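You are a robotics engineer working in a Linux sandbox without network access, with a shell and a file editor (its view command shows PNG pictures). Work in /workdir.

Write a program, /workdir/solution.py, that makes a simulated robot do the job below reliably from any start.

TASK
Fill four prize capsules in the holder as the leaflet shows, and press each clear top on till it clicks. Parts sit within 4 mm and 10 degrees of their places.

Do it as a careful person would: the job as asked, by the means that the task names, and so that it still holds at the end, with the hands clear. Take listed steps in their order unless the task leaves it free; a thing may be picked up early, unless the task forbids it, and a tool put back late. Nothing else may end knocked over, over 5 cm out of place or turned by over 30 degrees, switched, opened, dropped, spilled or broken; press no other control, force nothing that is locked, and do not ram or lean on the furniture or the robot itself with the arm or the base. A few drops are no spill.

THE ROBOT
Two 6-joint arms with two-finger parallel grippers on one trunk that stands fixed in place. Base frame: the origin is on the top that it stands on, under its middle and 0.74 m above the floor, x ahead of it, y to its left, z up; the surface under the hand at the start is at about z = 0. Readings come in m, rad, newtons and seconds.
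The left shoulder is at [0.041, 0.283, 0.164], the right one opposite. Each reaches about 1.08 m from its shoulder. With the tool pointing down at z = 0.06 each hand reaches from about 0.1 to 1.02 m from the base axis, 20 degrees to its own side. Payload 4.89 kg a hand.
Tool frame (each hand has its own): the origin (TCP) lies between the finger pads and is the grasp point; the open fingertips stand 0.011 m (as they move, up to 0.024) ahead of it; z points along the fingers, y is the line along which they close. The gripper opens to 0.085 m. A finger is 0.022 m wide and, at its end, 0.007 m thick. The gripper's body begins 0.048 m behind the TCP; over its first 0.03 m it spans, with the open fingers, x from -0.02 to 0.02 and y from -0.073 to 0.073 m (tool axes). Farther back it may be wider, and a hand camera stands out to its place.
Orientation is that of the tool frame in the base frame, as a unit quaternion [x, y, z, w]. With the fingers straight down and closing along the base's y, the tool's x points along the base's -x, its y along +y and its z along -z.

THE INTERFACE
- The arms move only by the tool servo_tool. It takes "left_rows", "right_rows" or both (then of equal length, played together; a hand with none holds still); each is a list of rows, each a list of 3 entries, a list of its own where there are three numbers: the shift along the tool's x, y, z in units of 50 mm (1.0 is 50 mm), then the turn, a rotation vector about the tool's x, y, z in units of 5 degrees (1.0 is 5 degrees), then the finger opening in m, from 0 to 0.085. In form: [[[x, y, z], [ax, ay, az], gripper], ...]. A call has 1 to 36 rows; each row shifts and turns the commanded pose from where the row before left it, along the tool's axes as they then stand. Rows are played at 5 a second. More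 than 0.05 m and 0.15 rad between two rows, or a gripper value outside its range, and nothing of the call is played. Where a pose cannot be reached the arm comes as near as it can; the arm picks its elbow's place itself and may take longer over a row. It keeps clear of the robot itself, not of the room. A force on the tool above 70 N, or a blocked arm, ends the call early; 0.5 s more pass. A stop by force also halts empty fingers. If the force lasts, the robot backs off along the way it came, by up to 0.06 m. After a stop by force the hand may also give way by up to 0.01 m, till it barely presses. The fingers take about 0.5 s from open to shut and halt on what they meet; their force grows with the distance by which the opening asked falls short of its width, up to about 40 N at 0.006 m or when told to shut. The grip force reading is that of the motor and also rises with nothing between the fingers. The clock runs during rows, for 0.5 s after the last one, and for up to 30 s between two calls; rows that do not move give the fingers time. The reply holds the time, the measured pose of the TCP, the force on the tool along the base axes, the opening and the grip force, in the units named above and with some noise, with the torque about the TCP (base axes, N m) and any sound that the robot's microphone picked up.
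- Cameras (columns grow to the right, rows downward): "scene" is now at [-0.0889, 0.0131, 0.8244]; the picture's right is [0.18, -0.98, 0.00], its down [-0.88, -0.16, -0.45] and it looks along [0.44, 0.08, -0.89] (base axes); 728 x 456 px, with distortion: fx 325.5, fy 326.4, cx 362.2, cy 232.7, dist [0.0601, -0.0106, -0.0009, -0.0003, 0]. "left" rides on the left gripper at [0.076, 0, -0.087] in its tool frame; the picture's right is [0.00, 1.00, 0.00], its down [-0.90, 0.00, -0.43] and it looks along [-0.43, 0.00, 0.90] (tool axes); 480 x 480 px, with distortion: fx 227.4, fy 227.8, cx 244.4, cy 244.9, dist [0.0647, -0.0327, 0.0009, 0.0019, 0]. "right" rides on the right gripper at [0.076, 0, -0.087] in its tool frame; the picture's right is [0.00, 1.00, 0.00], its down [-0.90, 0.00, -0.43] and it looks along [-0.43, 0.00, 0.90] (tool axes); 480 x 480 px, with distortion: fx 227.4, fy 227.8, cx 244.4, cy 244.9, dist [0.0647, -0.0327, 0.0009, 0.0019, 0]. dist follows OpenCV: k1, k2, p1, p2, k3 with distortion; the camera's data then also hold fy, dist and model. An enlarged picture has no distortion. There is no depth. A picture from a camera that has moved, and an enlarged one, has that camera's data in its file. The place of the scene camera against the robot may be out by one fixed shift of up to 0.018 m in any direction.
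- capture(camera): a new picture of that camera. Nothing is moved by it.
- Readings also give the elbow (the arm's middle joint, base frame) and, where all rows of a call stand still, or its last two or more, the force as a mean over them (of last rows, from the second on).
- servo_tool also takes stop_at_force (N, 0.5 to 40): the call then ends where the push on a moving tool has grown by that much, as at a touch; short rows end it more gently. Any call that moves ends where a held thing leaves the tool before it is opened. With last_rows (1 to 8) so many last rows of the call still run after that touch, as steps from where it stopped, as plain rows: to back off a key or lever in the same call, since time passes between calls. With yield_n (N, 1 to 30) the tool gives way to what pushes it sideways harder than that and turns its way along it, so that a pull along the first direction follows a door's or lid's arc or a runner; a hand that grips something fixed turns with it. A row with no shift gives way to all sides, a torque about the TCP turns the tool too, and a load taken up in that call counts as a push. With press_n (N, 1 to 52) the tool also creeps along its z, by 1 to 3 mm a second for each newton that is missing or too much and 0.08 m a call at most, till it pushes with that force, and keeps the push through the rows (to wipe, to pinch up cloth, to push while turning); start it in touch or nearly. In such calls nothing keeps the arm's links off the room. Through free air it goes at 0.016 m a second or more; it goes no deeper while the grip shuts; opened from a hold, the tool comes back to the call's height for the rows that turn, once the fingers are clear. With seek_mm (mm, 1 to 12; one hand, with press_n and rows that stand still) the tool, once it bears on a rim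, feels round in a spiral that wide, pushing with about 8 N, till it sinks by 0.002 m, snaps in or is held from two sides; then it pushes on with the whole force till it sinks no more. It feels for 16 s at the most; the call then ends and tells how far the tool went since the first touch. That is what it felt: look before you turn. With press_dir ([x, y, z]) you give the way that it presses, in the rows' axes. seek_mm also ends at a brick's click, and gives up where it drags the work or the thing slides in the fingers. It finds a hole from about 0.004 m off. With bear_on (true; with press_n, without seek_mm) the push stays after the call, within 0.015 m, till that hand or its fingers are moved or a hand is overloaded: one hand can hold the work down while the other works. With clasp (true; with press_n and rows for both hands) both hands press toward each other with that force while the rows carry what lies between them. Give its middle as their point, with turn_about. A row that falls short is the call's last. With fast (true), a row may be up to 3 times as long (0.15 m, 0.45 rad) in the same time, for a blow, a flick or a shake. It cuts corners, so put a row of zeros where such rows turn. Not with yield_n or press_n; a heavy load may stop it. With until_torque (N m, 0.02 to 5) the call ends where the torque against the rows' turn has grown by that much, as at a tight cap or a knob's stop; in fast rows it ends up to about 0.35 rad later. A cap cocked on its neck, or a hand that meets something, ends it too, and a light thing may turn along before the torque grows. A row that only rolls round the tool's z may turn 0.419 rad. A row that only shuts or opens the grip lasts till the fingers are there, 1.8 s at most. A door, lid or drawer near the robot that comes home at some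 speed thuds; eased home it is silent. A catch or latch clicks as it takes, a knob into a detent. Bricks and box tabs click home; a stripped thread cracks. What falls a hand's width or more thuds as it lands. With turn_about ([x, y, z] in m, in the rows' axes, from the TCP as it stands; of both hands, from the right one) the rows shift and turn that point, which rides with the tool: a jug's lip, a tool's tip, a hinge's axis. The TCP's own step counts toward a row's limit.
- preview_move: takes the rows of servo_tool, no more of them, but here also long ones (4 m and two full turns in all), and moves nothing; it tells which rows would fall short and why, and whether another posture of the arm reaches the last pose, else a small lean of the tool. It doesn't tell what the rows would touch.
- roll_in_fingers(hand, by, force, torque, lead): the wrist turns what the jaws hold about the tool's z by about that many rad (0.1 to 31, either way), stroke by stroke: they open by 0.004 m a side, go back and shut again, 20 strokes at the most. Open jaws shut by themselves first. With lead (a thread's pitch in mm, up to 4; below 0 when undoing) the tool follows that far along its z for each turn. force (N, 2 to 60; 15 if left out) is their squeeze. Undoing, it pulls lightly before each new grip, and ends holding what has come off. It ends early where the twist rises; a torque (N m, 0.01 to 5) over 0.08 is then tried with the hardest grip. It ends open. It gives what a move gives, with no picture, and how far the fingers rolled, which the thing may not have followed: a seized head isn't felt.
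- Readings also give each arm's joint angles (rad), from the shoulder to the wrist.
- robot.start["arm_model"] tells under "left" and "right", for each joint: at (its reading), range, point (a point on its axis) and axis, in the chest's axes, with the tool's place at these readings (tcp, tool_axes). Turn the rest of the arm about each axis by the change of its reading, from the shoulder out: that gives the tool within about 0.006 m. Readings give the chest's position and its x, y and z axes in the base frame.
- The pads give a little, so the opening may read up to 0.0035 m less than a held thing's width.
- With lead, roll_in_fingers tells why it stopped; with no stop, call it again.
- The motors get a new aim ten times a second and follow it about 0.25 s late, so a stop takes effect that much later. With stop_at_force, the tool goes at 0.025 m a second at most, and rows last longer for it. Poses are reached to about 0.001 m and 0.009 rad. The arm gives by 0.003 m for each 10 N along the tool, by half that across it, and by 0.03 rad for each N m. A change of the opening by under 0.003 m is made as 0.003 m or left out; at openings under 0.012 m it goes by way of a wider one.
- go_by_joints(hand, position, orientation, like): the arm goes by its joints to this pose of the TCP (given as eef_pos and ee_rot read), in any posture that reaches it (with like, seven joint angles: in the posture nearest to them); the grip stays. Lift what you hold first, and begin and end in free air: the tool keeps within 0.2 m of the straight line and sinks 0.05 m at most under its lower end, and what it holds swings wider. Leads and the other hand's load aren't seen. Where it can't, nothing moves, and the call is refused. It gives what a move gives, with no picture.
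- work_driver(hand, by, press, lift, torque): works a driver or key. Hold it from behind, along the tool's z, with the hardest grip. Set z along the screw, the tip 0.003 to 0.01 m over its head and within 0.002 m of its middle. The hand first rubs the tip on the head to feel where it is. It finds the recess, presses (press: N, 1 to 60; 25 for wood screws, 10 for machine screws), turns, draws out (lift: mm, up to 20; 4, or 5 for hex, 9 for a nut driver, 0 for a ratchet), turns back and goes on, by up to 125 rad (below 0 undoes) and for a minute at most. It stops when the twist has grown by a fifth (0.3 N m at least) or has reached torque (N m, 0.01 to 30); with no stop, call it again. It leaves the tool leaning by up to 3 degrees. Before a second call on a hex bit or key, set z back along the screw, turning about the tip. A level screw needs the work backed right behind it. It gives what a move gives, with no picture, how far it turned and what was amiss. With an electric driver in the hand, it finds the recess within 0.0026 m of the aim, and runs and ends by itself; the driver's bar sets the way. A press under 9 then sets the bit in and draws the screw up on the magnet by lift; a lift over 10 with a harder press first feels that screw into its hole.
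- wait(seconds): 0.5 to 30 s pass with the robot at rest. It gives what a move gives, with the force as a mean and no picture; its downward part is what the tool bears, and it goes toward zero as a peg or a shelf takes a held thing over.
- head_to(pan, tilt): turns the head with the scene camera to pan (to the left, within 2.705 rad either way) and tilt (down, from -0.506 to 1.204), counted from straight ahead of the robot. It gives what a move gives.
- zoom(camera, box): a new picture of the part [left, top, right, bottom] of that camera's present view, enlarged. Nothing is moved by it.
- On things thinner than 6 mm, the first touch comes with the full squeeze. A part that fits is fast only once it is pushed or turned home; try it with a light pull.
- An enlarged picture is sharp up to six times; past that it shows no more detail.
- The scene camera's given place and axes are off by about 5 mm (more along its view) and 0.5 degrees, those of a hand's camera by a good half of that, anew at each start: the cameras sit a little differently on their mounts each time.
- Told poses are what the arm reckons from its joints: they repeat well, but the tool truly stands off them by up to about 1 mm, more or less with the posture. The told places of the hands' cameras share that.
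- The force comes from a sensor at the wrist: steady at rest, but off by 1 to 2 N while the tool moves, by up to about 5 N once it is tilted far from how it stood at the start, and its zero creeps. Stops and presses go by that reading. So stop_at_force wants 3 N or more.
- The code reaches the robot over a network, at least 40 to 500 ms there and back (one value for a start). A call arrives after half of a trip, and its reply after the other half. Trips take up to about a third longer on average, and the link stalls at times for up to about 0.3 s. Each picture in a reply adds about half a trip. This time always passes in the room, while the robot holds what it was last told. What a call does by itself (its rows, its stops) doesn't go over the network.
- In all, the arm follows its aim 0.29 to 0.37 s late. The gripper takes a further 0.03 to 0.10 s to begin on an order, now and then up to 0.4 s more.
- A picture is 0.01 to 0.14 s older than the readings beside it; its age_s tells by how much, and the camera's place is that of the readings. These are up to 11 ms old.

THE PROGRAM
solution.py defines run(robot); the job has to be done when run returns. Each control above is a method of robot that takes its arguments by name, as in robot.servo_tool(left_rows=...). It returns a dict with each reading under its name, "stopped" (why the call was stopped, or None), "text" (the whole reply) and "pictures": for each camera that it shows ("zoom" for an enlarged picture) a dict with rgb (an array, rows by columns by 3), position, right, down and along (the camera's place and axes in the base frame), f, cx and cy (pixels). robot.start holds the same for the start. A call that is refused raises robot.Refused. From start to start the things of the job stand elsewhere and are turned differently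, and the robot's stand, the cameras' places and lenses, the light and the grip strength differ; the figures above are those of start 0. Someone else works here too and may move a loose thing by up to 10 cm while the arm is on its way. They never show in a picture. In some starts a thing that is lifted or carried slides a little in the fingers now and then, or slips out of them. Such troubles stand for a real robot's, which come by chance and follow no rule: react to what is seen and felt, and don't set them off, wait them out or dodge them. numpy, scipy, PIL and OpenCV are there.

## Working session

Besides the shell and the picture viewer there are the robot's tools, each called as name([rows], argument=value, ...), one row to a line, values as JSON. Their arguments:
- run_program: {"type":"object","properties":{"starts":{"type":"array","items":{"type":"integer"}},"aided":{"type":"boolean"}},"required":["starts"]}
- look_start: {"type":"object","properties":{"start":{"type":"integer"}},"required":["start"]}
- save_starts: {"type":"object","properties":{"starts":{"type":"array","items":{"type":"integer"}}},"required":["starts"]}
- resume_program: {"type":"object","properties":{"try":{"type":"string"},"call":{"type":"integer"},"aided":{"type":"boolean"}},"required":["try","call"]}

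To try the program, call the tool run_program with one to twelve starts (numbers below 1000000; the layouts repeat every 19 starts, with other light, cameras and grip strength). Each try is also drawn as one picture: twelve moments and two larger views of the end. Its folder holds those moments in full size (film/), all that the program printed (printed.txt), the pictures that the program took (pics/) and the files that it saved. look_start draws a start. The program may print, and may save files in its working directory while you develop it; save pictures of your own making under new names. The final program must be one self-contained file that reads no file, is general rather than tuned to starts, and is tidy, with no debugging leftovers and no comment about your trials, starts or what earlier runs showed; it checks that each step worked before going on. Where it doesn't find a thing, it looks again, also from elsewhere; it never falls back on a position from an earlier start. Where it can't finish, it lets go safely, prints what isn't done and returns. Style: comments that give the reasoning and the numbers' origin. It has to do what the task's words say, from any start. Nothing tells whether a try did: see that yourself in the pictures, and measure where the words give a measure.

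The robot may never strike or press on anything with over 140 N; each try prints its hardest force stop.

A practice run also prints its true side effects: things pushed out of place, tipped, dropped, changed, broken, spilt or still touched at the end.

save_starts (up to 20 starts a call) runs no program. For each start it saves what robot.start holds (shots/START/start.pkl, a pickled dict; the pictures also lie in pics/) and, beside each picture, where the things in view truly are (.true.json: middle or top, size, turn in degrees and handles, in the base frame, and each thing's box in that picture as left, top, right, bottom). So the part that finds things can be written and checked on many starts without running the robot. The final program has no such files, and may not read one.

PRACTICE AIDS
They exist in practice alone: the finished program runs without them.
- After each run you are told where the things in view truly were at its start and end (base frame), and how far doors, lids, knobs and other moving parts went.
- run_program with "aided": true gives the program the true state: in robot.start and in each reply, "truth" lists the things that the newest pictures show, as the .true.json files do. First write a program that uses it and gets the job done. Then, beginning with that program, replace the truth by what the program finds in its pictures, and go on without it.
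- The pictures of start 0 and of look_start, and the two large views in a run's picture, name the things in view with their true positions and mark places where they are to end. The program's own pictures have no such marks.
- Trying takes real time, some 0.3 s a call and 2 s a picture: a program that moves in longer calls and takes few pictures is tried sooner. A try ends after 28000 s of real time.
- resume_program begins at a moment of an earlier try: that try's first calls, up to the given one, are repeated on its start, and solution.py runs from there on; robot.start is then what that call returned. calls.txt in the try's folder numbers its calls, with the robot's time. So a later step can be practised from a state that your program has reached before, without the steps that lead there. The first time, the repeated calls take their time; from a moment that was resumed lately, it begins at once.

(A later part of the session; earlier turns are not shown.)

run_program(starts=[138,139,140,141,142,143,144,145,146,147,148,149], aided=true)

```text
start 138: the program ran to its end; ended at 1343 s after 703 calls; force stops 0; side effects: none; picture: runs/061_start138/film.png
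truly, at the start (base frame, m): capsule cup middle [0.221, 0.322, 0.014], turned 162.0 degrees; dice prize middle [0.316, 0.298, 0.009], turned 26.0 degrees; capsule cup middle [0.116, 0.025, 0.014], turned 158.0 degrees; heart prize middle [0.417, -0.049, 0.008], turned 54.0 degrees; capsule cup middle [0.434, 0.183, 0.014], turned 110.0 degrees; flower prize middle [0.319, 0.208, 0.008], turned 0.0 degrees; capsule cup middle [0.105, 0.185, 0.014], turned -38.0 degrees; star prize middle [0.347, -0.044, 0.008], turned 86.0 degrees; capsule top middle [0.296, -0.141, 0.014], turned 21.0 degrees; capsule top middle [0.246, -0.281, 0.014], turned 178.0 degrees; capsule top middle [0.252, 0.192, 0.014], turned -105.0 degrees; capsule top middle [0.462, -0.25, 0.014], turned -139.0 degrees; leaflet middle [0.584, 0.05, 0.133], turned -90.0 degrees; twine reel middle [0.62, 0.53, 0.03], turned 180.0 degrees; twine reel middle [0.61, 0.64, 0.03], turned -140.0 degrees; twine reel middle [0.62, -0.43, 0.03], turned -100.0 degrees
truly, at the end (base frame, m): capsule cup middle [0.248, 0.092, 0.022], turned 164.0 degrees; dice prize middle [0.248, 0.092, 0.021], turned -90.0 degrees; capsule cup middle [0.248, 0.008, 0.022], turned 131.0 degrees; heart prize middle [0.248, 0.008, 0.02], turned -90.0 degrees; capsule cup middle [0.332, 0.092, 0.022], turned 110.0 degrees; flower prize middle [0.333, 0.092, 0.02], turned -91.0 degrees; capsule cup middle [0.332, 0.008, 0.022], turned -38.0 degrees; star prize middle [0.333, 0.009, 0.02], turned -90.0 degrees; capsule top middle [0.332, 0.008, 0.044], turned 20.0 degrees; capsule top middle [0.248, 0.092, 0.044], turned -143.0 degrees; capsule top middle [0.332, 0.092, 0.044], turned -103.0 degrees; capsule top middle [0.248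, 0.008, 0.044], turned -69.0 degrees; case cover middle [0.392, 0.738, 0.058], turned -90.0 degrees; twine reel middle [0.61, 0.64, 0.03], turned -140.0 degrees; twine reel middle [0.62, 0.53, 0.03], turned 180.0 degrees

start 139: the program ran to its end; ended at 903 s after 504 calls; force stops 0; side effects: none; picture: runs/061_start139/film.png
truly, at the start (base frame, m): capsule cup middle [0.254, 0.293, 0.014], turned -11.0 degrees; dice prize middle [0.398, -0.003, 0.009], turned -44.0 degrees; capsule cup middle [0.413, 0.13, 0.014], turned 61.0 degrees; heart prize middle [0.16, -0.271, 0.008], turned 94.0 degrees; capsule cup middle [0.462, 0.275, 0.014], turned 21.0 degrees; flower prize middle [0.144, 0.229, 0.008], turned -106.0 degrees; capsule cup middle [0.24, 0.128, 0.014], turned -10.0 degrees; star prize middle [0.453, -0.121, 0.008], turned -70.0 degrees; capsule top middle [0.379, -0.156, 0.014], turned 6.0 degrees; capsule top middle [0.223, -0.315, 0.014], turned 44.0 degrees; capsule top middle [0.402, -0.283, 0.014], turned -117.0 degrees; capsule top middle [0.266, -0.203, 0.014], turned -21.0 degrees; leaflet middle [0.586, -0.018, 0.133], turned -91.0 degrees; twine reel middle [0.62, -0.48, 0.03], turned -100.0 degrees; twine reel middle [0.62, 0.48, 0.03], turned -180.0 degrees
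truly, at the end (base frame, m): capsule cup middle [0.248, 0.042, 0.022], turned -12.0 degrees; dice prize middle [0.248, 0.041, 0.021], turned -90.0 degrees; capsule cup middle [0.248, -0.041, 0.022], turned 61.0 degrees; heart prize middle [0.249, -0.042, 0.02], turned -92.0 degrees; capsule cup middle [0.332, 0.042, 0.022], turned 21.0 degrees; flower prize middle [0.333, 0.043, 0.02], turned -90.0 degrees; capsule cup middle [0.332, -0.042, 0.022], turned -9.0 degrees; star prize middle [0.333, -0.042, 0.02], turned -90.0 degrees; capsule top middle [0.332, 0.042, 0.044], turned 7.0 degrees; capsule top middle [0.248, 0.042, 0.044], turned 44.0 degrees; capsule top middle [0.248, -0.041, 0.044], turned -117.0 degrees; capsule top middle [0.332, -0.042, 0.044], turned -21.0 degrees; case cover middle [0.392, 0.688, 0.058], turned -90.0 degrees; twine reel middle [0.61, 0.59, 0.03], turned -140.0 degrees

start 140: the program ran to its end; ended at 899 s after 521 calls; force stops 0; side effects: none; picture: runs/061_start140/film.png
truly, at the start (base frame, m): capsule cup middle [0.378, 0.124, 0.014], turned 148.0 degrees; dice prize middle [0.159, 0.094, 0.009], turned 150.0 degrees; capsule cup middle [0.218, 0.058, 0.014], turned 102.0 degrees; heart prize middle [0.42, -0.243, 0.008], turned -51.0 degrees; capsule cup middle [0.163, -0.203, 0.014], turned 6.0 degrees; flower prize middle [0.198, -0.026, 0.008], turned 19.0 degrees; capsule cup middle [0.256, 0.276, 0.014], turned -87.0 degrees; star prize middle [0.192, -0.413, 0.008], turned 72.0 degrees; capsule top middle [0.294, -0.287, 0.014], turned 80.0 degrees; capsule top middle [0.19, -0.291, 0.014], turned 175.0 degrees; capsule top middle [0.422, -0.003, 0.014], turned -148.0 degrees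; capsule top middle [0.275, -0.422, 0.014], turned -141.0 degrees; leaflet middle [0.586, -0.156, 0.133], turned -91.0 degrees; twine reel middle [0.62, -0.58, 0.03], turned -100.0 degrees; twine reel middle [0.62, 0.38, 0.03], turned -180.0 degrees
truly, at the end (base frame, m): capsule cup middle [0.248, -0.057, 0.022], turned 148.0 degrees; dice prize middle [0.247, -0.058, 0.021], turned -90.0 degrees; capsule cup middle [0.248, -0.142, 0.022], turned 102.0 degrees; heart prize middle [0.248, -0.142, 0.02], turned -91.0 degrees; capsule cup middle [0.332, -0.058, 0.022], turned 6.0 degrees; flower prize middle [0.334, -0.058, 0.02], turned -91.0 degrees; capsule cup middle [0.332, -0.142, 0.022], turned -106.0 degrees; star prize middle [0.334, -0.142, 0.02], turned -88.0 degrees; capsule top middle [0.332, -0.142, 0.044], turned 81.0 degrees; capsule top middle [0.248, -0.057, 0.044], turned -165.0 degrees; capsule top middle [0.332, -0.058, 0.044], turned -148.0 degrees; capsule top middle [0.248, -0.142, 0.044], turned -92.0 degrees; case cover middle [0.392, 0.588, 0.058], turned -90.0 degrees; drip board middle [0.251, 0.61, 0.003], turned -90.0 degrees; taper case middle [0.257, 0.85, 0.007], turned -90.0 degrees; taper insert middle [0.375, 0.85, 0.008], turned -90.0 degrees

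start 141: the program ran to its end; ended at 909 s after 597 calls; force stops 0; side effects: none; picture: runs/061_start141/film.png
truly, at the start (base frame, m): capsule cup middle [0.343, 0.021, 0.014], turned 48.0 degrees; dice prize middle [0.179, 0.119, 0.009], turned 175.0 degrees; capsule cup middle [0.258, 0.314, 0.014], turned -37.0 degrees; heart prize middle [0.362, -0.253, 0.008], turned 47.0 degrees; capsule cup middle [0.351, 0.114, 0.014], turned -2.0 degrees; flower prize middle [0.382, 0.223, 0.008], turned 168.0 degrees; capsule cup middle [0.269, 0.126, 0.014], turned -161.0 degrees; star prize middle [0.356, -0.146, 0.008], turned 65.0 degrees; capsule top middle [0.096, -0.003, 0.014], turned 41.0 degrees; capsule top middle [0.185, -0.408, 0.014], turned -1.0 degrees; capsule top middle [0.329, -0.403, 0.014], turned 121.0 degrees; capsule top middle [0.075, -0.177, 0.014], turned 85.0 degrees; twine reel middle [0.57, -0.53, 0.03], turned -100.0 degrees; leaflet middle [0.512, -0.094, 0.133], turned -90.0 degrees
truly, at the end (base frame, m): capsule cup middle [0.198, -0.008, 0.022], turned 48.0 degrees; dice prize middle [0.197, -0.008, 0.021], turned -86.0 degrees; capsule cup middle [0.199, -0.092, 0.022], turned -58.0 degrees; heart prize middle [0.199, -0.091, 0.02], turned -89.0 degrees; capsule cup middle [0.282, -0.008, 0.022], turned -42.0 degrees; flower prize middle [0.283, -0.007, 0.02], turned -89.0 degrees; capsule cup middle [0.282, -0.092, 0.022], turned -161.0 degrees; star prize middle [0.283, -0.092, 0.02], turned -89.0 degrees; capsule top middle [0.282, -0.008, 0.044], turned 41.0 degrees; capsule top middle [0.198, -0.008, 0.044], turned -41.0 degrees; capsule top middle [0.199, -0.092, 0.044], turned 121.0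 degrees; capsule top middle [0.282, -0.092, 0.044], turned 85.0 degrees; case cover middle [0.342, 0.638, 0.058], turned -90.0 degrees; twine reel middle [0.56, 0.54, 0.03], turned -140.0 degrees; twine reel middle [0.57, -0.53, 0.03], turned -100.0 degrees; twine reel middle [0.57, 0.43, 0.03], turned -180.0 degrees

start 142: the program ran to its end; ended at 887 s after 598 calls; force stops 0; side effects: none; picture: runs/061_start142/film.png
truly, at the start (base frame, m): capsule cup middle [0.096, 0.054, 0.014], turned -147.0 degrees; dice prize middle [0.371, -0.236, 0.009], turned -158.0 degrees; capsule cup middle [0.228, -0.158, 0.014], turned -80.0 degrees; heart prize middle [0.132, -0.108, 0.008], turned -31.0 degrees; capsule cup middle [0.31, -0.165, 0.014], turned -88.0 degrees; flower prize middle [0.39, -0.124, 0.008], turned 153.0 degrees; capsule cup middle [0.272, 0.338, 0.014], turned 42.0 degrees; star prize middle [0.159, 0.08, 0.008], turned -174.0 degrees; capsule top middle [0.172, -0.351, 0.014], turned -137.0 degrees; capsule top middle [0.29, -0.342, 0.014], turned -176.0 degrees; capsule top middle [0.368, -0.321, 0.014], turned -161.0 degrees; capsule top middle [0.081, -0.21, 0.014], turned -9.0 degrees; leaflet middle [0.534, -0.021, 0.133], turned -90.0 degrees; twine reel middle [0.57, -0.53, 0.03], turned -100.0 degrees; twine reel middle [0.57, 0.43, 0.03], turned 180.0 degrees
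truly, at the end (base frame, m): capsule cup middle [0.198, -0.008, 0.022], turned -147.0 degrees; dice prize middle [0.198, -0.007, 0.021], turned -90.0 degrees; capsule cup middle [0.198, -0.092, 0.022], turned -79.0 degrees; heart prize middle [0.197, -0.092, 0.02], turned -88.0 degrees; capsule cup middle [0.282, -0.009, 0.022], turned -90.0 degrees; flower prize middle [0.283, -0.008, 0.02], turned -92.0 degrees; capsule cup middle [0.281, -0.092, 0.022], turned 32.0 degrees; star prize middle [0.283, -0.093, 0.02], turned -90.0 degrees; capsule top middle [0.198, -0.008, 0.044], turned -108.0 degrees; capsule top middle [0.198, -0.092, 0.044], turned -116.0 degrees; capsule top middle [0.281, -0.092, 0.044], turned -161.0 degrees; capsule top middle [0.282, -0.009, 0.044], turned -30.0 degrees; case cover middle [0.342, 0.638, 0.058], turned -90.0 degrees; twine reel middle [0.57, -0.53, 0.03], turned -100.0 degrees; twine reel middle [0.57, 0.43, 0.03], turned 180.0 degrees; taper insert middle [0.325, 0.9, 0.008], turned -90.0 degrees

start 143: the program ran to its end; ended at 734 s after 475 calls; force stops 0; side effects: none; picture: runs/061_start143/film.png
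truly, at the start (base frame, m): capsule cup middle [0.196, 0.06, 0.014], turned 178.0 degrees; dice prize middle [0.184, 0.187, 0.009], turned 4.0 degrees; capsule cup middle [0.394, -0.153, 0.014], turned 163.0 degrees; heart prize middle [0.318, -0.26, 0.008], turned 104.0 degrees; capsule cup middle [0.292, 0.243, 0.014], turned -7.0 degrees; flower prize middle [0.087, 0.213, 0.008], turned -26.0 degrees; capsule cup middle [0.322, 0.136, 0.014], turned -41.0 degrees; star prize middle [0.261, -0.272, 0.008], turned 31.0 degrees; capsule top middle [0.132, -0.146, 0.014], turned -171.0 degrees; capsule top middle [0.296, -0.408, 0.014], turned 158.0 degrees; capsule top middle [0.414, -0.022, 0.014], turned -69.0 degrees; capsule top middle [0.463, -0.345, 0.014], turned 80.0 degrees; leaflet middle [0.584, -0.074, 0.133], turned -88.0 degrees; twine reel middle [0.62, -0.53, 0.03], turned -100.0 degrees
truly, at the end (base frame, m): capsule cup middle [0.248, -0.007, 0.022], turned 178.0 degrees; dice prize middle [0.248, -0.008, 0.021], turned -90.0 degrees; capsule cup middle [0.248, -0.092, 0.022], turned 165.0 degrees; heart prize middle [0.248, -0.091, 0.02], turned -90.0 degrees; capsule cup middle [0.332, -0.008, 0.022], turned -7.0 degrees; flower prize middle [0.333, -0.008, 0.02], turned -90.0 degrees; capsule cup middle [0.332, -0.092, 0.022], turned -40.0 degrees; star prize middle [0.333, -0.092, 0.02], turned -89.0 degrees; capsule top middle [0.332, -0.092, 0.044], turned -170.0 degrees; capsule top middle [0.248, -0.092, 0.044], turned 158.0 degrees; capsule top middle [0.332, -0.008, 0.044], turned -70.0 degrees; capsule top middle [0.248, -0.007, 0.044], turned 79.0 degrees; case cover middle [0.392, 0.638, 0.058], turned -90.0 degrees; twine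 reel middle [0.61, 0.54, 0.03], turned -140.0 degrees; twine reel middle [0.62, -0.53, 0.03], turned -100.0 degrees

start 144: the program ran to its end; ended at 749 s after 496 calls; force stops 0; side effects: none; picture: runs/061_start144/film.png
truly, at the start (base frame, m): capsule cup middle [0.307, 0.253, 0.014], turned -103.0 degrees; dice prize middle [0.423, 0.107, 0.009], turned -139.0 degrees; capsule cup middle [0.213, 0.374, 0.014], turned -99.0 degrees; heart prize middle [0.43, 0.0, 0.008], turned -42.0 degrees; capsule cup middle [0.413, 0.388, 0.014], turned 30.0 degrees; flower prize middle [0.406, 0.258, 0.008], turned 28.0 degrees; capsule cup middle [0.398, 0.167, 0.014], turned 2.0 degrees; star prize middle [0.202, 0.243, 0.008], turned 28.0 degrees; capsule top middle [0.344, -0.178, 0.014], turned -138.0 degrees; capsule top middle [0.507, -0.101, 0.014], turned 80.0 degrees; capsule top middle [0.281, -0.058, 0.014], turned 84.0 degrees; leaflet middle [0.577, 0.189, 0.133], turned -92.0 degrees; twine reel middle [0.62, 0.58, 0.03], turned 180.0 degrees; twine reel middle [0.62, -0.38, 0.03], turned -100.0 degrees; twine reel middle [0.61, 0.69, 0.03], turned -140.0 degrees
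truly, at the end (base frame, m): capsule cup middle [0.248, 0.142, 0.022], turned -103.0 degrees; dice prize middle [0.25, 0.14, 0.021], turned -95.0 degrees; capsule cup middle [0.248, 0.058, 0.022], turned -97.0 degrees; heart prize middle [0.248, 0.056, 0.02], turned -90.0 degrees; flower prize middle [0.333, 0.143, 0.02], turned -90.0 degrees; capsule cup middle [0.332, 0.057, 0.022], turned 2.0 degrees; star prize middle [0.333, 0.058, 0.02], turned -89.0 degrees; capsule top middle [0.332, 0.057, 0.044], turned -98.0 degrees; capsule top middle [0.248, 0.058, 0.044], turned 80.0 degrees; capsule top middle [0.248, 0.142, 0.044], turned -80.0 degrees; capsule top middle [0.332, 0.142, 0.044], turned 84.0 degrees; case cover middle [0.392, 0.788, 0.058], turned -90.0 degrees; large flower middle [0.19, -0.89, 0.018], turned -39.0 degrees; large flower middle [0.11, -0.85, 0.018], turned -90.0 degrees; twine reel middle [0.62, 0.58, 0.03], turned 180.0 degrees; twine reel middle [0.61, 0.69, 0.03], turned -140.0 degrees

start 145: the program ran to its end; ended at 696 s after 438 calls; force stops 0; side effects: none; picture: runs/061_start145/film.png
truly, at the start (base frame, m): capsule cup middle [0.116, 0.097, 0.014], turned -71.0 degrees; dice prize middle [0.387, 0.122, 0.009], turned 38.0 degrees; capsule cup middle [0.176, 0.007, 0.014], turned -52.0 degrees; heart prize middle [0.081, -0.213, 0.008], turned 100.0 degrees; capsule cup middle [0.282, 0.228, 0.014], turned 51.0 degrees; flower prize middle [0.308, 0.399, 0.008], turned -68.0 degrees; capsule cup middle [0.4, 0.038, 0.014], turned 5.0 degrees; star prize middle [0.123, -0.118, 0.008], turned 72.0 degrees; capsule top middle [0.348, -0.159, 0.014], turned 128.0 degrees; capsule top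 middle [0.367, -0.383, 0.014], turned -94.0 degrees; capsule top middle [0.234, 0.128, 0.014], turned -53.0 degrees; capsule top middle [0.349, -0.268, 0.014], turned -35.0 degrees; leaflet middle [0.586, -0.012, 0.133], turned -89.0 degrees; twine reel middle [0.62, -0.48, 0.03], turned -100.0 degrees
truly, at the end (base frame, m): capsule cup middle [0.248, 0.042, 0.022], turned -72.0 degrees; dice prize middle [0.248, 0.042, 0.021], turned -90.0 degrees; capsule cup middle [0.248, -0.042, 0.022], turned -53.0 degrees; heart prize middle [0.248, -0.042, 0.02], turned -92.0 degrees; capsule cup middle [0.332, 0.042, 0.022], turned 50.0 degrees; flower prize middle [0.335, 0.041, 0.02], turned -90.0 degrees; capsule cup middle [0.333, -0.042, 0.022], turned -4.0 degrees; star prize middle [0.332, -0.041, 0.02], turned -90.0 degrees; capsule top middle [0.333, -0.042, 0.044], turned 128.0 degrees; capsule top middle [0.248, -0.042, 0.044], turned -125.0 degrees; capsule top middle [0.332, 0.042, 0.044], turned -53.0 degrees; capsule top middle [0.248, 0.042, 0.044], turned -35.0 degrees; case cover middle [0.392, 0.688, 0.058], turned -90.0 degrees; twine reel middle [0.61, 0.59, 0.03], turned -140.0 degrees

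start 146: the program ran to its end; ended at 815 s after 496 calls; force stops 0; side effects: none; picture: runs/061_start146/film.png
truly, at the start (base frame, m): capsule cup middle [0.422, 0.245, 0.014], turned 154.0 degrees; dice prize middle [0.348, 0.39, 0.009], turned 9.0 degrees; heart prize middle [0.463, -0.206, 0.008], turned 16.0 degrees; capsule cup middle [0.418, 0.14, 0.014], turned -82.0 degrees; flower prize middle [0.44, 0.44, 0.008], turned -9.0 degrees; star prize middle [0.178, 0.179, 0.008], turned -74.0 degrees; capsule top middle [0.144, -0.071, 0.014], turned -132.0 degrees; capsule top middle [0.218, -0.229, 0.014], turned 60.0 degrees; capsule top middle [0.405, -0.021, 0.014], turned 8.0 degrees; capsule top middle [0.113, 0.064, 0.014], turned -81.0 degrees; leaflet middle [0.583, 0.094, 0.133], turned -90.0 degrees; twine reel middle [0.62, -0.38, 0.03], turned -100.0 degrees; twine reel middle [0.62, 0.58, 0.03], turned -180.0 degrees
truly, at the end (base frame, m): capsule cup middle [0.248, 0.141, 0.022], turned 151.0 degrees; dice prize middle [0.249, 0.142, 0.021], turned -91.0 degrees; capsule cup middle [0.248, 0.058, 0.022], turned 35.0 degrees; heart prize middle [0.248, 0.057, 0.02], turned -90.0 degrees; capsule cup middle [0.332, 0.142, 0.022], turned -82.0 degrees; flower prize middle [0.333, 0.143, 0.02], turned -91.0 degrees; capsule cup middle [0.332, 0.058, 0.022], turned 84.0 degrees; star prize middle [0.333, 0.058, 0.02], turned -90.0 degrees; capsule top middle [0.248, 0.141, 0.044], turned -131.0 degrees; capsule top middle [0.248, 0.058, 0.044], turned 60.0 degrees; capsule top middle [0.332, 0.142, 0.044], turned 8.0 degrees; capsule top middle [0.332, 0.058, 0.044], turned -80.0 degrees; case cover middle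 [0.392, 0.788, 0.058], turned -90.0 degrees; large flower middle [0.19, -0.89, 0.018], turned -39.0 degrees; twine reel middle [0.62, 0.58, 0.03], turned -180.0 degrees; twine reel middle [0.61, 0.69, 0.03], turned -140.0 degrees

start 147: the program ran to its end; ended at 876 s after 552 calls; force stops 0; side effects: none; picture: runs/061_start147/film.png
truly, at the start (base frame, m): capsule cup middle [0.228, -0.165, 0.014], turned 164.0 degrees; dice prize middle [0.288, 0.309, 0.009], turned 101.0 degrees; capsule cup middle [0.142, 0.292, 0.014], turned -2.0 degrees; heart prize middle [0.408, 0.002, 0.008], turned 173.0 degrees; capsule cup middle [0.403, 0.166, 0.014], turned -75.0 degrees; flower prize middle [0.234, 0.163, 0.008], turned -167.0 degrees; capsule cup middle [0.466, 0.287, 0.014], turned -47.0 degrees; capsule top middle [0.135, -0.054, 0.014], turned -34.0 degrees; capsule top middle [0.377, -0.111, 0.014], turned 145.0 degrees; capsule top middle [0.341, -0.232, 0.014], turned 22.0 degrees; capsule top middle [0.43, -0.35, 0.014], turned 122.0 degrees; twine reel middle [0.62, -0.48, 0.03], turned -100.0 degrees; leaflet middle [0.591, -0.002, 0.133], turned -90.0 degrees; twine reel middle [0.62, 0.48, 0.03], turned 180.0 degrees
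truly, at the end (base frame, m): capsule cup middle [0.248, 0.042, 0.022], turned 164.0 degrees; dice prize middle [0.248, 0.043, 0.021], turned -90.0 degrees; capsule cup middle [0.248, -0.042, 0.022], turned -22.0 degrees; heart prize middle [0.248, -0.041, 0.02], turned -89.0 degrees; capsule cup middle [0.332, 0.042, 0.022], turned -75.0 degrees; flower prize middle [0.334, 0.042, 0.02], turned -91.0 degrees; capsule cup middle [0.332, -0.042, 0.022], turned -47.0 degrees; star prize middle [0.332, -0.041, 0.02], turned -90.0 degrees; capsule top middle [0.248, 0.042, 0.044], turned -34.0 degrees; capsule top middle [0.332, 0.042, 0.044], turned 145.0 degrees; capsule top middle [0.332, -0.042, 0.044], turned 22.0 degrees; capsule top middle [0.248, -0.042, 0.044], turned 122.0 degrees; case cover middle [0.392, 0.688, 0.058], turned -90.0 degrees; drip board middle [0.251, 0.71, 0.003], turned -90.0 degrees; twine reel middle [0.61, 0.59, 0.03], turned -140.0 degrees

start 148: the program ran to its end; ended at 885 s after 586 calls; force stops 0; side effects: none; picture: runs/061_start148/film.png
truly, at the start (base frame, m): capsule cup middle [0.278, 0.195, 0.014], turned 25.0 degrees; dice prize middle [0.409, -0.025, 0.009], turned -41.0 degrees; capsule cup middle [0.052, 0.1, 0.014], turned 180.0 degrees; heart prize middle [0.253, -0.393, 0.008], turned 87.0 degrees; capsule cup middle [0.371, 0.269, 0.014], turned 40.0 degrees; flower prize middle [0.279, 0.048, 0.008], turned -152.0 degrees; capsule cup middle [0.1, 0.254, 0.014], turned -147.0 degrees; star prize middle [0.426, -0.374, 0.008], turned 69.0 degrees; capsule top middle [0.173, -0.2, 0.014], turned -152.0 degrees; capsule top middle [0.123, -0.112, 0.014], turned 106.0 degrees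; capsule top middle [0.289, -0.295, 0.014], turned -127.0 degrees; capsule top middle [0.368, -0.134, 0.014], turned 14.0 degrees; leaflet middle [0.534, -0.05, 0.133], turned -90.0 degrees; twine reel middle [0.57, 0.43, 0.03], turned 180.0 degrees; twine reel middle [0.57, -0.53, 0.03], turned -100.0 degrees; twine reel middle [0.56, 0.54, 0.03], turned -140.0 degrees
truly, at the end (base frame, m): capsule cup middle [0.198, -0.008, 0.022], turned 24.0 degrees; dice prize middle [0.197, -0.008, 0.021], turned -90.0 degrees; capsule cup middle [0.198, -0.093, 0.022], turned 180.0 degrees; heart prize middle [0.198, -0.092, 0.02], turned -89.0 degrees; capsule cup middle [0.282, -0.009, 0.022], turned 29.0 degrees; flower prize middle [0.284, -0.01, 0.02], turned -90.0 degrees; capsule cup middle [0.282, -0.092, 0.022], turned -148.0 degrees; star prize middle [0.284, -0.091, 0.02], turned -90.0 degrees; capsule top middle [0.198, -0.008, 0.044], turned -154.0 degrees; capsule top middle [0.282, -0.009, 0.044], turned 75.0 degrees; capsule top middle [0.198, -0.093, 0.044], turned -127.0 degrees; capsule top middle [0.282, -0.092, 0.044], turned 11.0 degrees; case cover middle [0.342, 0.638, 0.058], turned -90.0 degrees; twine reel middle [0.56, 0.54, 0.03], turned -140.0 degrees; twine reel middle [0.57, -0.53, 0.03], turned -100.0 degrees; twine reel middle [0.57, 0.43, 0.03], turned 180.0 degrees

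start 149: the program ran to its end; ended at 712 s after 480 calls; force stops 0; side effects: none; picture: runs/061_start149/film.png
truly, at the start (base frame, m): capsule cup middle [0.31, 0.29, 0.014], turned 133.0 degrees; dice prize middle [0.305, 0.032, 0.009], turned 4.0 degrees; capsule cup middle [0.414, 0.062, 0.014], turned -64.0 degrees; heart prize middle [0.365, -0.217, 0.008], turned 8.0 degrees; capsule cup middle [0.197, 0.141, 0.014], turned 157.0 degrees; flower prize middle [0.296, 0.216, 0.008], turned 71.0 degrees; capsule cup middle [0.106, 0.004, 0.014], turned -172.0 degrees; capsule top middle [0.403, -0.134, 0.014], turned -52.0 degrees; capsule top middle [0.258, -0.215, 0.014], turned -120.0 degrees; capsule top middle [0.356, -0.47, 0.014], turned 167.0 degrees; leaflet middle [0.585, -0.116, 0.133], turned -89.0 degrees; twine reel middle [0.62, -0.58, 0.03], turned -100.0 degrees; twine reel middle [0.62, 0.38, 0.03], turned 180.0 degrees
truly, at the end (base frame, m): capsule cup middle [0.248, -0.058, 0.022], turned 132.0 degrees; dice prize middle [0.249, -0.061, 0.021], turned -92.0 degrees; capsule cup middle [0.248, -0.142, 0.022], turned -54.0 degrees; heart prize middle [0.249, -0.142, 0.02], turned -90.0 degrees; capsule cup middle [0.332, -0.059, 0.022], turned 157.0 degrees; flower prize middle [0.332, -0.058, 0.02], turned -91.0 degrees; capsule cup middle [0.332, -0.142, 0.022], turned -172.0 degrees; star prize middle [0.333, -0.141, 0.02], turned -90.0 degrees; capsule top middle [0.332, -0.059, 0.044], turned -53.0 degrees; capsule top middle [0.332, -0.142, 0.044], turned -110.0 degrees; capsule top middle [0.248, -0.142, 0.044], turned 167.0 degrees; capsule top middle [0.248, -0.058, 0.044], turned 170.0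 degrees; case cover middle [0.392, 0.588, 0.058], turned -90.0 degrees; drip board middle [0.251, 0.61, 0.003], turned -90.0 degrees; twine reel middle [0.62, -0.58, 0.03], turned -100.0 degrees; twine reel middle [0.61, 0.49, 0.03], turned -140.0 degrees
```

```bash
cd /workdir; python3 tmp/s1.py 061 | awk '!s[substr($0,8)]++' | cut -c1-190; grep -h "under" runs/061_*/log.txt | awk '{print $4,$6,$8,$10}' | tr '\n' ';'
```

```text
== 061_start138 [702 1342s] end h205 s0.9 q.00 0/90 0 | h426 s0.2 q.91  2 | d472 s0.8 q.90  1 | s506 s0.9 q.91  0 | f530 s0.6 q.78  1
   199 Trying again: the heart slipped out of the fingers.
   545 Trying again: the top is not where it was seen.
   0 [0 0s] VERDICT h 0.0 0, d 1.0 0, s 1.0 0, f 0.1 -1
== 061_start139 [503 902s] end h193 s0.3 q.90  2 | d237 s0.6 q.86  1 | s274 s0.3 q.90  2 | f343 s0.5 q.77  1
   299 Trying again: the flower is not where it was seen.
   0 [0 0s] VERDICT h 1.0 -2, d 1.4 0, s 0.1 0, f 1.0 0
== 061_start140 [520 898s] end h223 s1.0 q.89  2 | d269 s1.1 q.88  1 | s319 s1.0 q.62  2 | f365 s0.4 q.69  1
   133 Trying again: the blue cup is not where it was seen.
   187 Trying again: the fingers missed the heart.
   0 [0 0s] VERDICT h 0.0 -1, d 1.4 0, s 0.9 2, f 0.9 -1
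== 061_start141 [596 909s] end h272 s0.7 q.91  2 | d318 s0.6 q.86  1 | s354 s0.3 q.77  1 | f409 s0.6 q.78  1
   375 Trying again: the fingers missed the flower.
   0 [0 0s] VERDICT h 1.4 1, d 1.4 4, s 0.1 1, f 1.0 1
== 061_start142 [597 886s] end h198 s1.0 q.92  2 | d242 s0.3 q.86  1 | s277 s0.8 q.86  1 | f311 s0.4 q.69  2
   143 Trying again: the pink cup is not where it was seen.
   0 [0 0s] VERDICT h 1.0 2, d 1.4 0, s 1.0 0, f 0.1 -2
== 061_start143 [474 734s] end h160 s0.5 q.88  3 | d216 s0.4 q.89  1 | s253 s0.7 q.66  2 | f314 s0.8 q.73  1
   0 [0 0s] VERDICT h 1.0 0, d 1.0 0, s 0.1 1, f 0.1 0
== 061_start144 [495 749s] end h186 s0.7 q.79  2 | d239 s0.4 q.81  1 | s291 s0.3 q.67  2 | f335 s0.7 q.74  1
   0 [0 0s] VERDICT h 2.0 0, d 3.0 -5, s 0.1 1, f 1.0 0, yellow:cup?
== 061_start145 [437 696s] end h180 s0.7 q.87  2 | d226 s0.3 q.88  1 | s263 s0.2 q.75  1 | f299 s0.4 q.79  1
   0 [0 0s] VERDICT h 0.0 -2, d 1.0 0, s 1.5 0, f 2.1 0
== 061_start146 [495 814s] end h238 s0.8 q.90  2 | d285 s0.2 q.88  1 | s319 s0.7 q.87  0 | f340 s0.5 q.74  2
   0 [0 0s] VERDICT h 1.0 0, d 1.4 -1, s 0.1 0, f 1.0 -1
== 061_start147 [551 876s] end h272 s0.3 q.86  2 | d317 s0.5 q.87  1 | s367 s0.2 q.91  1 | f400 s0.7 q.82  2
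   0 [0 0s] VERDICT h 1.0 1, d 1.4 0, s 1.5 0, f 0.9 -1
== 061_start148 [585 885s] end h214 s0.4 q.91  2 | d258 s0.6 q.88  1 | s292 s0.6 q.87  2 | f333 s0.5 q.68  3
   453 Trying again: the top slipped out of the fingers.
   0 [0 0s] VERDICT h 0.0 1, d 1.4 0, s 1.3 0, f 2.2 0
== 061_start149 [479 712s] end h183 s0.8 q.90  3 | d238 s0.5 q.86  1 | s285 s0.4 q.89  1 | f321 s0.5 q.75  1
   0 [0 0s] VERDICT h 1.0 0, d 3.3 -2, s 1.0 0, f 1.1 -1, BAD pink dice 3.3 yaw -2 tilt 0
flower 0.53 0.6 1;star 0.82 1.9 -1;die 0.74 0.1 1;heart 0.76 0.6 -2;flower 0.61 1.3 0;star 0.87 0.2 1;die 0.65 0.7 -0;heart 0.84 0.3 -0;flower 0.41 0.3 -0;star 0.75 0.2 -2;die 0.73 0.7 -1;heart 0.72 0.0 -0;flower 0.44 1.0 -1;star 0.84 0.6 1;die 0.77 1.3 -4;heart 0.83 0.9 -3;flower 0.35 0.6 2;flower 0.34 0.1 3;flower 0.36 0.5 5;star 0.75 0.6 0;die 0.59 0.9 0;heart 0.79 0.6 -0;flower 0.43 0.6 -1;star 0.84 0.6 -0;die 0.72 0.0 0;heart 0.87 1.0 0;flower 0.57 0.9 3;star 0.70 1.0 -0;die 0.70 2.2 5;heart 0.81 1.7 -1;flower 0.49 1.2 3;star 0.82 1.3 -1;die 0.80 0.1 0;heart 0.70 0.0 4;flower 0.60 1.2 2;star 0.81 0.9 0;die 0.70 0.3 1;heart 0.78 1.1 -0;flower 0.51 0.3 3;star 0.75 1.4 -1;die 0.75 0.8 1;heart 0.84 1.0 -2;flower 0.33 0.6 0;flower 0.21 0.5 -1;flower 0.36 1.8 -2;star 0.81 0.5 0;die 0.68 0.6 -0;heart 0.80 0.4 -1;flower 0.57 1.1 1;star 0.71 1.3 -1;die 0.67 2.4 2;heart 0.79 1.2 -1;
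```

```bash
cd /workdir; grep -h -B12 -A3 "under die" runs/061_start149/log.txt runs/061_start144/log.txt | cut -c1-150 | grep -v "lie top\|veil"; grep -h "lie die" runs/061_start149/log.txt runs/061_start144/log.txt | cut -c1-150;  grep -h "under flower" runs/061_start14[18]/log.txt runs/061_start140/log.txt
```

```text
[400 588s] pick top right [0.115, -0.272, 0.026, 1.571, 0.5]
[406 599s]  held top q 0.87 moved [0.1, 0.4, 0.6] err [-0.2, -0.9, -0.3] tilt 1/0 | exp err [0.2, -0.6, 0.2] tilt 0/0 gap 0.0500 17.5
[406 599s]  aside 0.5
[411 609s]  put short 0.4 [-0.4, 0.2, -0.0] [0.258, -0.26, 0.025, 1.571, 0.5]
[416 615s] pick top right [0.257, -0.263, 0.023, 1.571, 0.0]
[422 626s]  held top q 0.87 moved [0.2, 0.5, -0.1] err [0.5, -0.8, 0.2] tilt 1/0 | exp err [1.0, -0.7, 0.1] tilt 0/0 gap 0.0500 17.8
[425 630s]  held top q 0.90 moved [0.4, 0.4, 0.2] err [-0.4, -1.0, 0.0] tilt 1/0 | exp err [0.0, -0.6, 0.2] tilt 1/0 gap 0.0500 17.3
[428 635s]  put short 0.4 [-0.1, 0.4, 0.0] [0.25, -0.059, 0.054, 1.571, 0.0]
[433 640s]  under die q 0.67 off 2.4 turn 2 err [-0.6, -0.1, -0.0] yaw -0 tilt 0/0
[439 649s]   servo {'press_n': 15}  [0.2495, -0.0581, 0.0809] [-1.9, 0.2, 14.7]
[439 649s]   TEXT heard: snap
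--
[414 616s] pick top left [0.087, 0.08, 0.024, -2.618, -0.1]
[420 627s]  held top q 0.68 moved [-0.0, -1.1, -1.0] err [-0.2, 0.6, 0.7] tilt 2/0 | exp err [0.3, -0.4, -0.3] tilt 0/0 gap 0.0508 19.0
[420 627s]  aside -0.1
[425 636s]  put short 1.0 [-0.7, 0.4, 0.6] [0.134, 0.136, 0.023, -2.618, -0.1]
[430 643s] pick top left [0.132, 0.136, 0.023, -2.618, 0.0]
[438 656s]  held top q 0.88 moved [-0.2, -0.6, -0.1] err [0.2, 0.8, -0.2] tilt 0/0 | exp err [0.6, 0.3, -0.3] tilt 0/0 gap 0.0508 18.9
[441 659s]  held top q 0.78 moved [-0.1, -0.2, 0.0] err [-0.7, 0.5, 0.1] tilt 0/0 | exp err [-0.5, 0.4, 0.2] tilt 0/0 gap 0.0508 18.8
[444 664s]  put short 0.5 [-0.1, 0.3, 0.3] [0.25, 0.143, 0.055, -2.618, 0.0]
[449 669s]  under die q 0.70 off 2.2 turn 5 err [-0.3, 1.4, -0.0] yaw 89 tilt 0/0
[455 678s]   servo {'press_n': 15}  [0.2498, 0.1418, 0.0806] [-1.1, 2.6, 16.1]
[455 678s]   TEXT heard: snap
[220 321s]  lie die r [0.305, 0.032, 0.009] q 0.87 err [0.2, 0.4, 0.0] yaw 0 tilt 0/0
[238 348s]  lie die r [0.247, -0.06, 0.021] q 0.86 err [0.8, 0.2, -0.0] yaw 0 tilt 0/0
[248 359s]  lie die r [0.247, -0.059, 0.021] q 0.87 err [0.4, -0.1, -0.0] yaw 1 tilt 0/0
[211 316s]  lie die l [0.423, 0.108, 0.009] q 0.77 err [0.1, 1.2, 0.0] yaw 1 tilt 0/0
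[214 320s]  lie die l [0.423, 0.108, 0.009] q 0.83 err [0.1, 1.2, 0.0] yaw 1 tilt 0/0
[217 323s]  lie die l [0.423, 0.109, 0.009] q 0.82 err [0.1, 1.5, 0.0] yaw 1 tilt 0/0
[239 356s]  lie die l [0.246, 0.143, 0.021] q 0.81 err [1.0, 1.0, -0.0] yaw -0 tilt 0/0
[249 367s]  lie die l [0.248, 0.143, 0.021] q 0.80 err [0.3, 0.8, -0.0] yaw 1 tilt 0/0
[458 690s]  under flower q 0.44 off 1.0 turn -1 err [1.5, 0.3, -0.0] yaw 1 tilt 0/0
[363 552s]  under flower q 0.33 off 0.6 turn 0 err [-0.7, -1.5, -0.0] yaw 71 tilt 0/0
[415 630s]  under flower q 0.21 off 0.5 turn -1 err [-1.2, -0.7, -0.0] yaw 2 tilt 0/0
[477 718s]  under flower q 0.36 off 1.8 turn -2 err [0.5, 0.0, -0.0] yaw 2 tilt 0/0
[395 677s]  under flower q 0.41 off 0.3 turn -0 err [0.2, 0.7, -0.0] yaw 1 tilt 0/0
```

```bash
cd /workdir; awk '/\[19[0-9] /,/\[430 /' runs/061_start138/log.txt | cut -c1-170 | head -70; grep -B6 -A6 "top is not where" runs/061_start138/log.txt | cut -c1-200
```

```text
[191 372s]  lie heart l [0.418, -0.049, 0.008] q 0.95 err [1.1, -0.2, 0.0] yaw -1 tilt 0/0
[191 372s] pick heart left [0.428, -0.045, 0.034, 0.173, 0.0]
[197 385s]  held heart q 0.96 moved [0.8, -0.2, 0.0] err [-0.1, -0.6, -0.1] yaw -1 tilt 0/0 | exp err [0.7, -0.3, -0.1] yaw -1 tilt 0/0 gap 0.0212 18.6
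[199 391s]   servo {} stopped in row 18 (left hand): the held thing left the tool; the commanded pose is now the [0.2856, -0.0649, 0.082] [0.1, -0.1, 0.7]
Trying again: the heart slipped out of the fingers.
[199 391s] RECOVER [0.286, -0.065, 0.082, -1.504, -0.37] stopped in row 18 (left hand): the held thing left the tool; the commanded pose is now the
[202 394s] note 1 top(0.25,-0.28)1.0 top(0.47,-0.25)1.0 top(0.26,0.19)1.0 die(0.32,0.29)0.9 flower(0.32,0.21)0.8 top(0.06,0.01)0.5 top(0.30,-0.15)1.2 heart(0.32,-0.11)1.0
[202 394s] rummage heart
[205 398s]  lie heart l [0.182, 0.063, 0.016] q 0.00 err [-142.1, 175.1, 5.0] yaw 55 tilt 0/90
[205 398s]  lie heart l [0.183, 0.063, 0.019] q 0.00 err [-140.5, 174.9, 9.0] yaw 55 tilt 0/90
[208 402s]  lie heart l [0.345, -0.025, 0.015] q 0.02 err [21.5, 87.3, 5.0] yaw 70 tilt 0/90
[208 402s]  lie heart l [0.353, -0.032, 0.019] q 0.03 err [28.7, 79.7, 9.0] yaw 48 tilt 0/90
[211 405s]  lie heart l [0.229, 0.095, 0.016] q 0.09 err [-95.4, 207.1, 5.0] yaw 50 tilt 0/90
[211 405s]  lie heart l [0.229, 0.096, 0.019] q 0.11 err [-95.0, 208.0, 9.0] yaw 58 tilt 0/90
[214 409s]  lie heart l [0.256, 0.106, 0.016] q 0.00 err [-67.8, 218.2, 5.0] yaw 100 tilt 0/90
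[214 409s]  lie heart l [0.264, 0.102, 0.019] q 0.36 err [-59.7, 214.5, 9.0] yaw 95 tilt 0/90
[218 416s]  lie heart l [0.324, -0.113, 0.01] q 0.98 err [0.1, -1.3, -0.2] yaw 1 tilt 90/90
[221 421s]  lie heart l [0.325, -0.115, 0.007] q 0.91 err [0.5, -2.6, -3.0] yaw -64 tilt 0/90
[224 426s]  lie heart l [0.324, -0.113, 0.01] q 0.98 err [0.1, -0.7, -0.2] yaw -180 tilt 90/90
[227 430s]  lie heart l [0.324, -0.113, 0.01] q 0.97 err [-0.0, -1.0, -0.2] yaw -0 tilt 90/90
[227 430s] pick heart left [0.324, -0.113, 0.026, -2.399, 0.0]
[233 443s]  held heart q 0.85 moved [0.0, 0.9, 0.1] err [0.4, -0.7, -0.5] yaw 2 tilt 90/90 | exp err [-0.2, -0.1, -0.4] yaw -0 tilt 90/90 gap 0.0232 25.7
[233 443s]  aside 0.0
[238 458s]  put short 1.0 [-0.1, 0.2, 0.9] [0.384, -0.117, 0.026, -0.175, 0.0]
[243 466s]  lie heart l [0.384, -0.117, 0.01] q 0.98 err [0.2, -0.2, -0.2] yaw -179 tilt 90/90
[243 466s] pick heart left [0.384, -0.117, 0.026, -0.157, 0.0]
[249 479s]  held heart q 0.87 moved [0.0, -0.0, 0.0] err [0.4, -0.0, -0.2] yaw 1 tilt 90/90 | exp err [0.4, -0.0, -0.2] yaw 1 tilt 90/90 gap 0.0236 25.3
[249 479s]  aside 0.0
[254 490s]  put short 1.0 [-0.3, 0.0, 1.0] [0.384, -0.116, 0.026, 0.0, 0.0]
[259 497s]  lie heart l [0.383, -0.116, 0.01] q 0.98 err [0.4, -0.3, -0.2] yaw -180 tilt 90/90
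[259 497s] pick heart left [0.383, -0.116, 0.026, -0.011, 0.0]
[265 510s]  held heart q 0.87 moved [-0.0, -0.1, 0.1] err [0.7, -0.4, -0.7] yaw 0 tilt 90/90 | exp err [0.6, -0.3, -0.6] yaw 0 tilt 90/90 gap 0.0232 25.3
[265 510s]  aside 0.0
[270 522s]  put short 1.0 [0.5, 0.4, 0.8] [0.384, -0.116, 0.026, 0.0, 0.0]
[275 529s]  lie heart l [0.385, -0.116, 0.01] q 0.98 err [0.5, -0.8, -0.2] yaw -0 tilt 90/90
[275 529s] pick heart left [0.385, -0.116, 0.026, -0.001, 0.0]
[281 542s]  held heart q 0.88 moved [0.1, -0.1, -0.0] err [0.2, 0.2, -0.5] yaw 0 tilt 90/90 | exp err [0.3, 0.3, -0.5] yaw -0 tilt 90/90 gap 0.0232 25.6
[281 542s]  aside 0.0
[286 554s]  put short 0.7 [-0.0, -0.1, 0.7] [0.385, -0.116, 0.026, 0.0, 0.0]
[291 562s]  lie heart l [0.384, -0.116, 0.01] q 0.97 err [0.4, -0.3, -0.2] yaw -1 tilt 90/90
[291 562s] pick heart left [0.384, -0.116, 0.026, -0.019, 0.0]
[297 574s]  held heart q 0.88 moved [0.1, -0.2, 0.1] err [0.3, -0.1, -0.8] yaw -1 tilt 90/90 | exp err [0.4, 0.0, -0.7] yaw -1 tilt 90/90 gap 0.0236 25.5
[297 574s]  aside 0.0
[302 586s]  put short 0.8 [-0.1, 0.5, 0.7] [0.384, -0.116, 0.026, 0.0, 0.0]
[307 593s]  lie heart l [0.384, -0.116, 0.01] q 0.98 err [0.2, -0.7, -0.2] yaw 0 tilt 90/90
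[307 593s] pick heart left [0.384, -0.116, 0.026, 0.018, 0.0]
[313 607s]  held heart q 0.88 moved [-0.0, -0.1, -0.1] err [-0.0, -0.7, -0.2] yaw -0 tilt 90/90 | exp err [-0.0, -0.6, -0.3] yaw 0 tilt 90/90 gap 0.0232 25.4
[313 607s]  aside 0.0
[318 618s]  put short 0.9 [0.1, -0.7, 0.6] [0.384, -0.116, 0.026, 0.0, 0.0]
[323 626s]  lie heart l [0.385, -0.117, 0.01] q 0.98 err [0.8, -0.6, -0.2] yaw -1 tilt 90/90
[323 626s] pick heart left [0.385, -0.117, 0.026, -0.012, 0.0]
[329 639s]  held heart q 0.88 moved [0.1, -0.0, 0.0] err [0.5, -0.4, -0.5] yaw 0 tilt 89/90 | exp err [0.6, -0.4, -0.5] yaw -1 tilt 90/90 gap 0.0232 25.7
[329 639s]  aside 0.0
[334 650s]  put short 1.0 [0.4, 0.3, 0.9] [0.385, -0.116, 0.026, 0.0, 0.0]
[339 658s]  lie heart l [0.384, -0.116, 0.01] q 0.98 err [0.4, 0.1, -0.2] yaw 0 tilt 90/90
[339 658s] pick heart left [0.384, -0.116, 0.026, 0.006, 0.0]
[347 675s]  held heart q 0.88 moved [0.1, -0.1, 0.0] err [0.1, 0.0, -0.2] yaw 0 tilt 90/90 | exp err [0.2, 0.1, -0.1] yaw 0 tilt 90/90 gap 0.0232 25.6
[347 675s]  aside 0.0
[352 686s]  put short 0.9 [-0.3, -0.1, 0.9] [0.384, -0.116, 0.026, 0.0, 0.0]
[357 694s]  lie heart l [0.384, -0.116, 0.01] q 0.98 err [0.7, -0.3, -0.2] yaw 1 tilt 90/90
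[357 694s] pick heart left [0.384, -0.116, 0.026, 0.012, 0.0]
[363 707s]  held heart q 0.88 moved [-0.0, -0.2, -0.0] err [0.1, -0.2, -0.3] yaw 1 tilt 89/90 | exp err [0.0, -0.0, -0.3] yaw 1 tilt 90/90 gap 0.0232 25.6
[363 707s]  aside 0.0
[368 718s]  put short 0.9 [-0.4, -0.1, 0.8] [0.384, -0.116, 0.026, 0.0, 0.0]
[373 725s]  lie heart l [0.384, -0.116, 0.01] q 0.97 err [0.5, -0.3, -0.2] yaw 1 tilt 90/90
[373 725s] pick heart left [0.384, -0.116, 0.026, 0.011, 0.0]
[378 738s]   servo {} stopped in row 6 (left hand): the held thing left the tool; the commanded pose is now the  [0.3835, -0.1164, 0.0687] [-0.7, 0.3, -0.5]
Trying again: the heart slipped out of the fingers.
[378 738s] RECOVER [0.384, -0.116, 0.069, 0.011, 0.0] stopped in row 6 (left hand): the held thing left the tool; the commanded pose is now the 
[382 742s] note 1 top(0.25,-0.28)1.0 top(0.26,0.19)1.0 die(0.32,0.29)0.9 flower(0.32,0.21)0.8 top(0.06,0.01)0.5 top(0.30,-0.14)1.2 heart(0.31,-0.10)1.0 top(0.47,-0.25)1.0
[530 1017s]  cup yellow True err [1.1, -0.9, 0.0] tilt 0/0
[530 1017s]  lie flower l [0.332, 0.095, 0.019] q 0.78 err [0.6, -0.5, -0.0] yaw 0 tilt 0/0
[530 1017s]  nudge [-1.2, 4.3] 1
[542 1036s]  cup yellow True err [1.1, -0.9, 0.0] tilt 0/0
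[542 1036s]  lie flower l [0.332, 0.092, 0.019] q 0.78 err [0.5, 0.1, -0.0] yaw 1 tilt 0/0
[545 1041s]  lie top l [0.212, 0.254, 0.014] q 0.00 err [-33.7, -18.1, 0.0] tilt 0/0
Trying again: the top is not where it was seen.
[545 1041s] RECOVER [0.257, 0.193, 0.073, -1.222, 0.0] 
[548 1044s] note 1 top(0.25,-0.28)1.0 top(0.06,0.01)0.5 top(0.30,-0.14)1.2 top(0.47,-0.25)1.0 top(0.25,0.27)1.1
[551 1049s]  lie top l [0.247, 0.272, 0.014] q 0.89 err [0.5, -0.5, 0.0] tilt 0/0
[551 1049s] pick top left [0.248, 0.27, 0.024, -0.873, 0.1]
[557 1062s]  held top q 0.88 moved [-0.2, 0.5, -0.1] err [1.1, -0.5, -0.1] tilt 0/0 | exp err [0.7, -0.7, -0.2] tilt 0/0 gap 0.0504 18.9
[557 1062s]  aside 0.1
```

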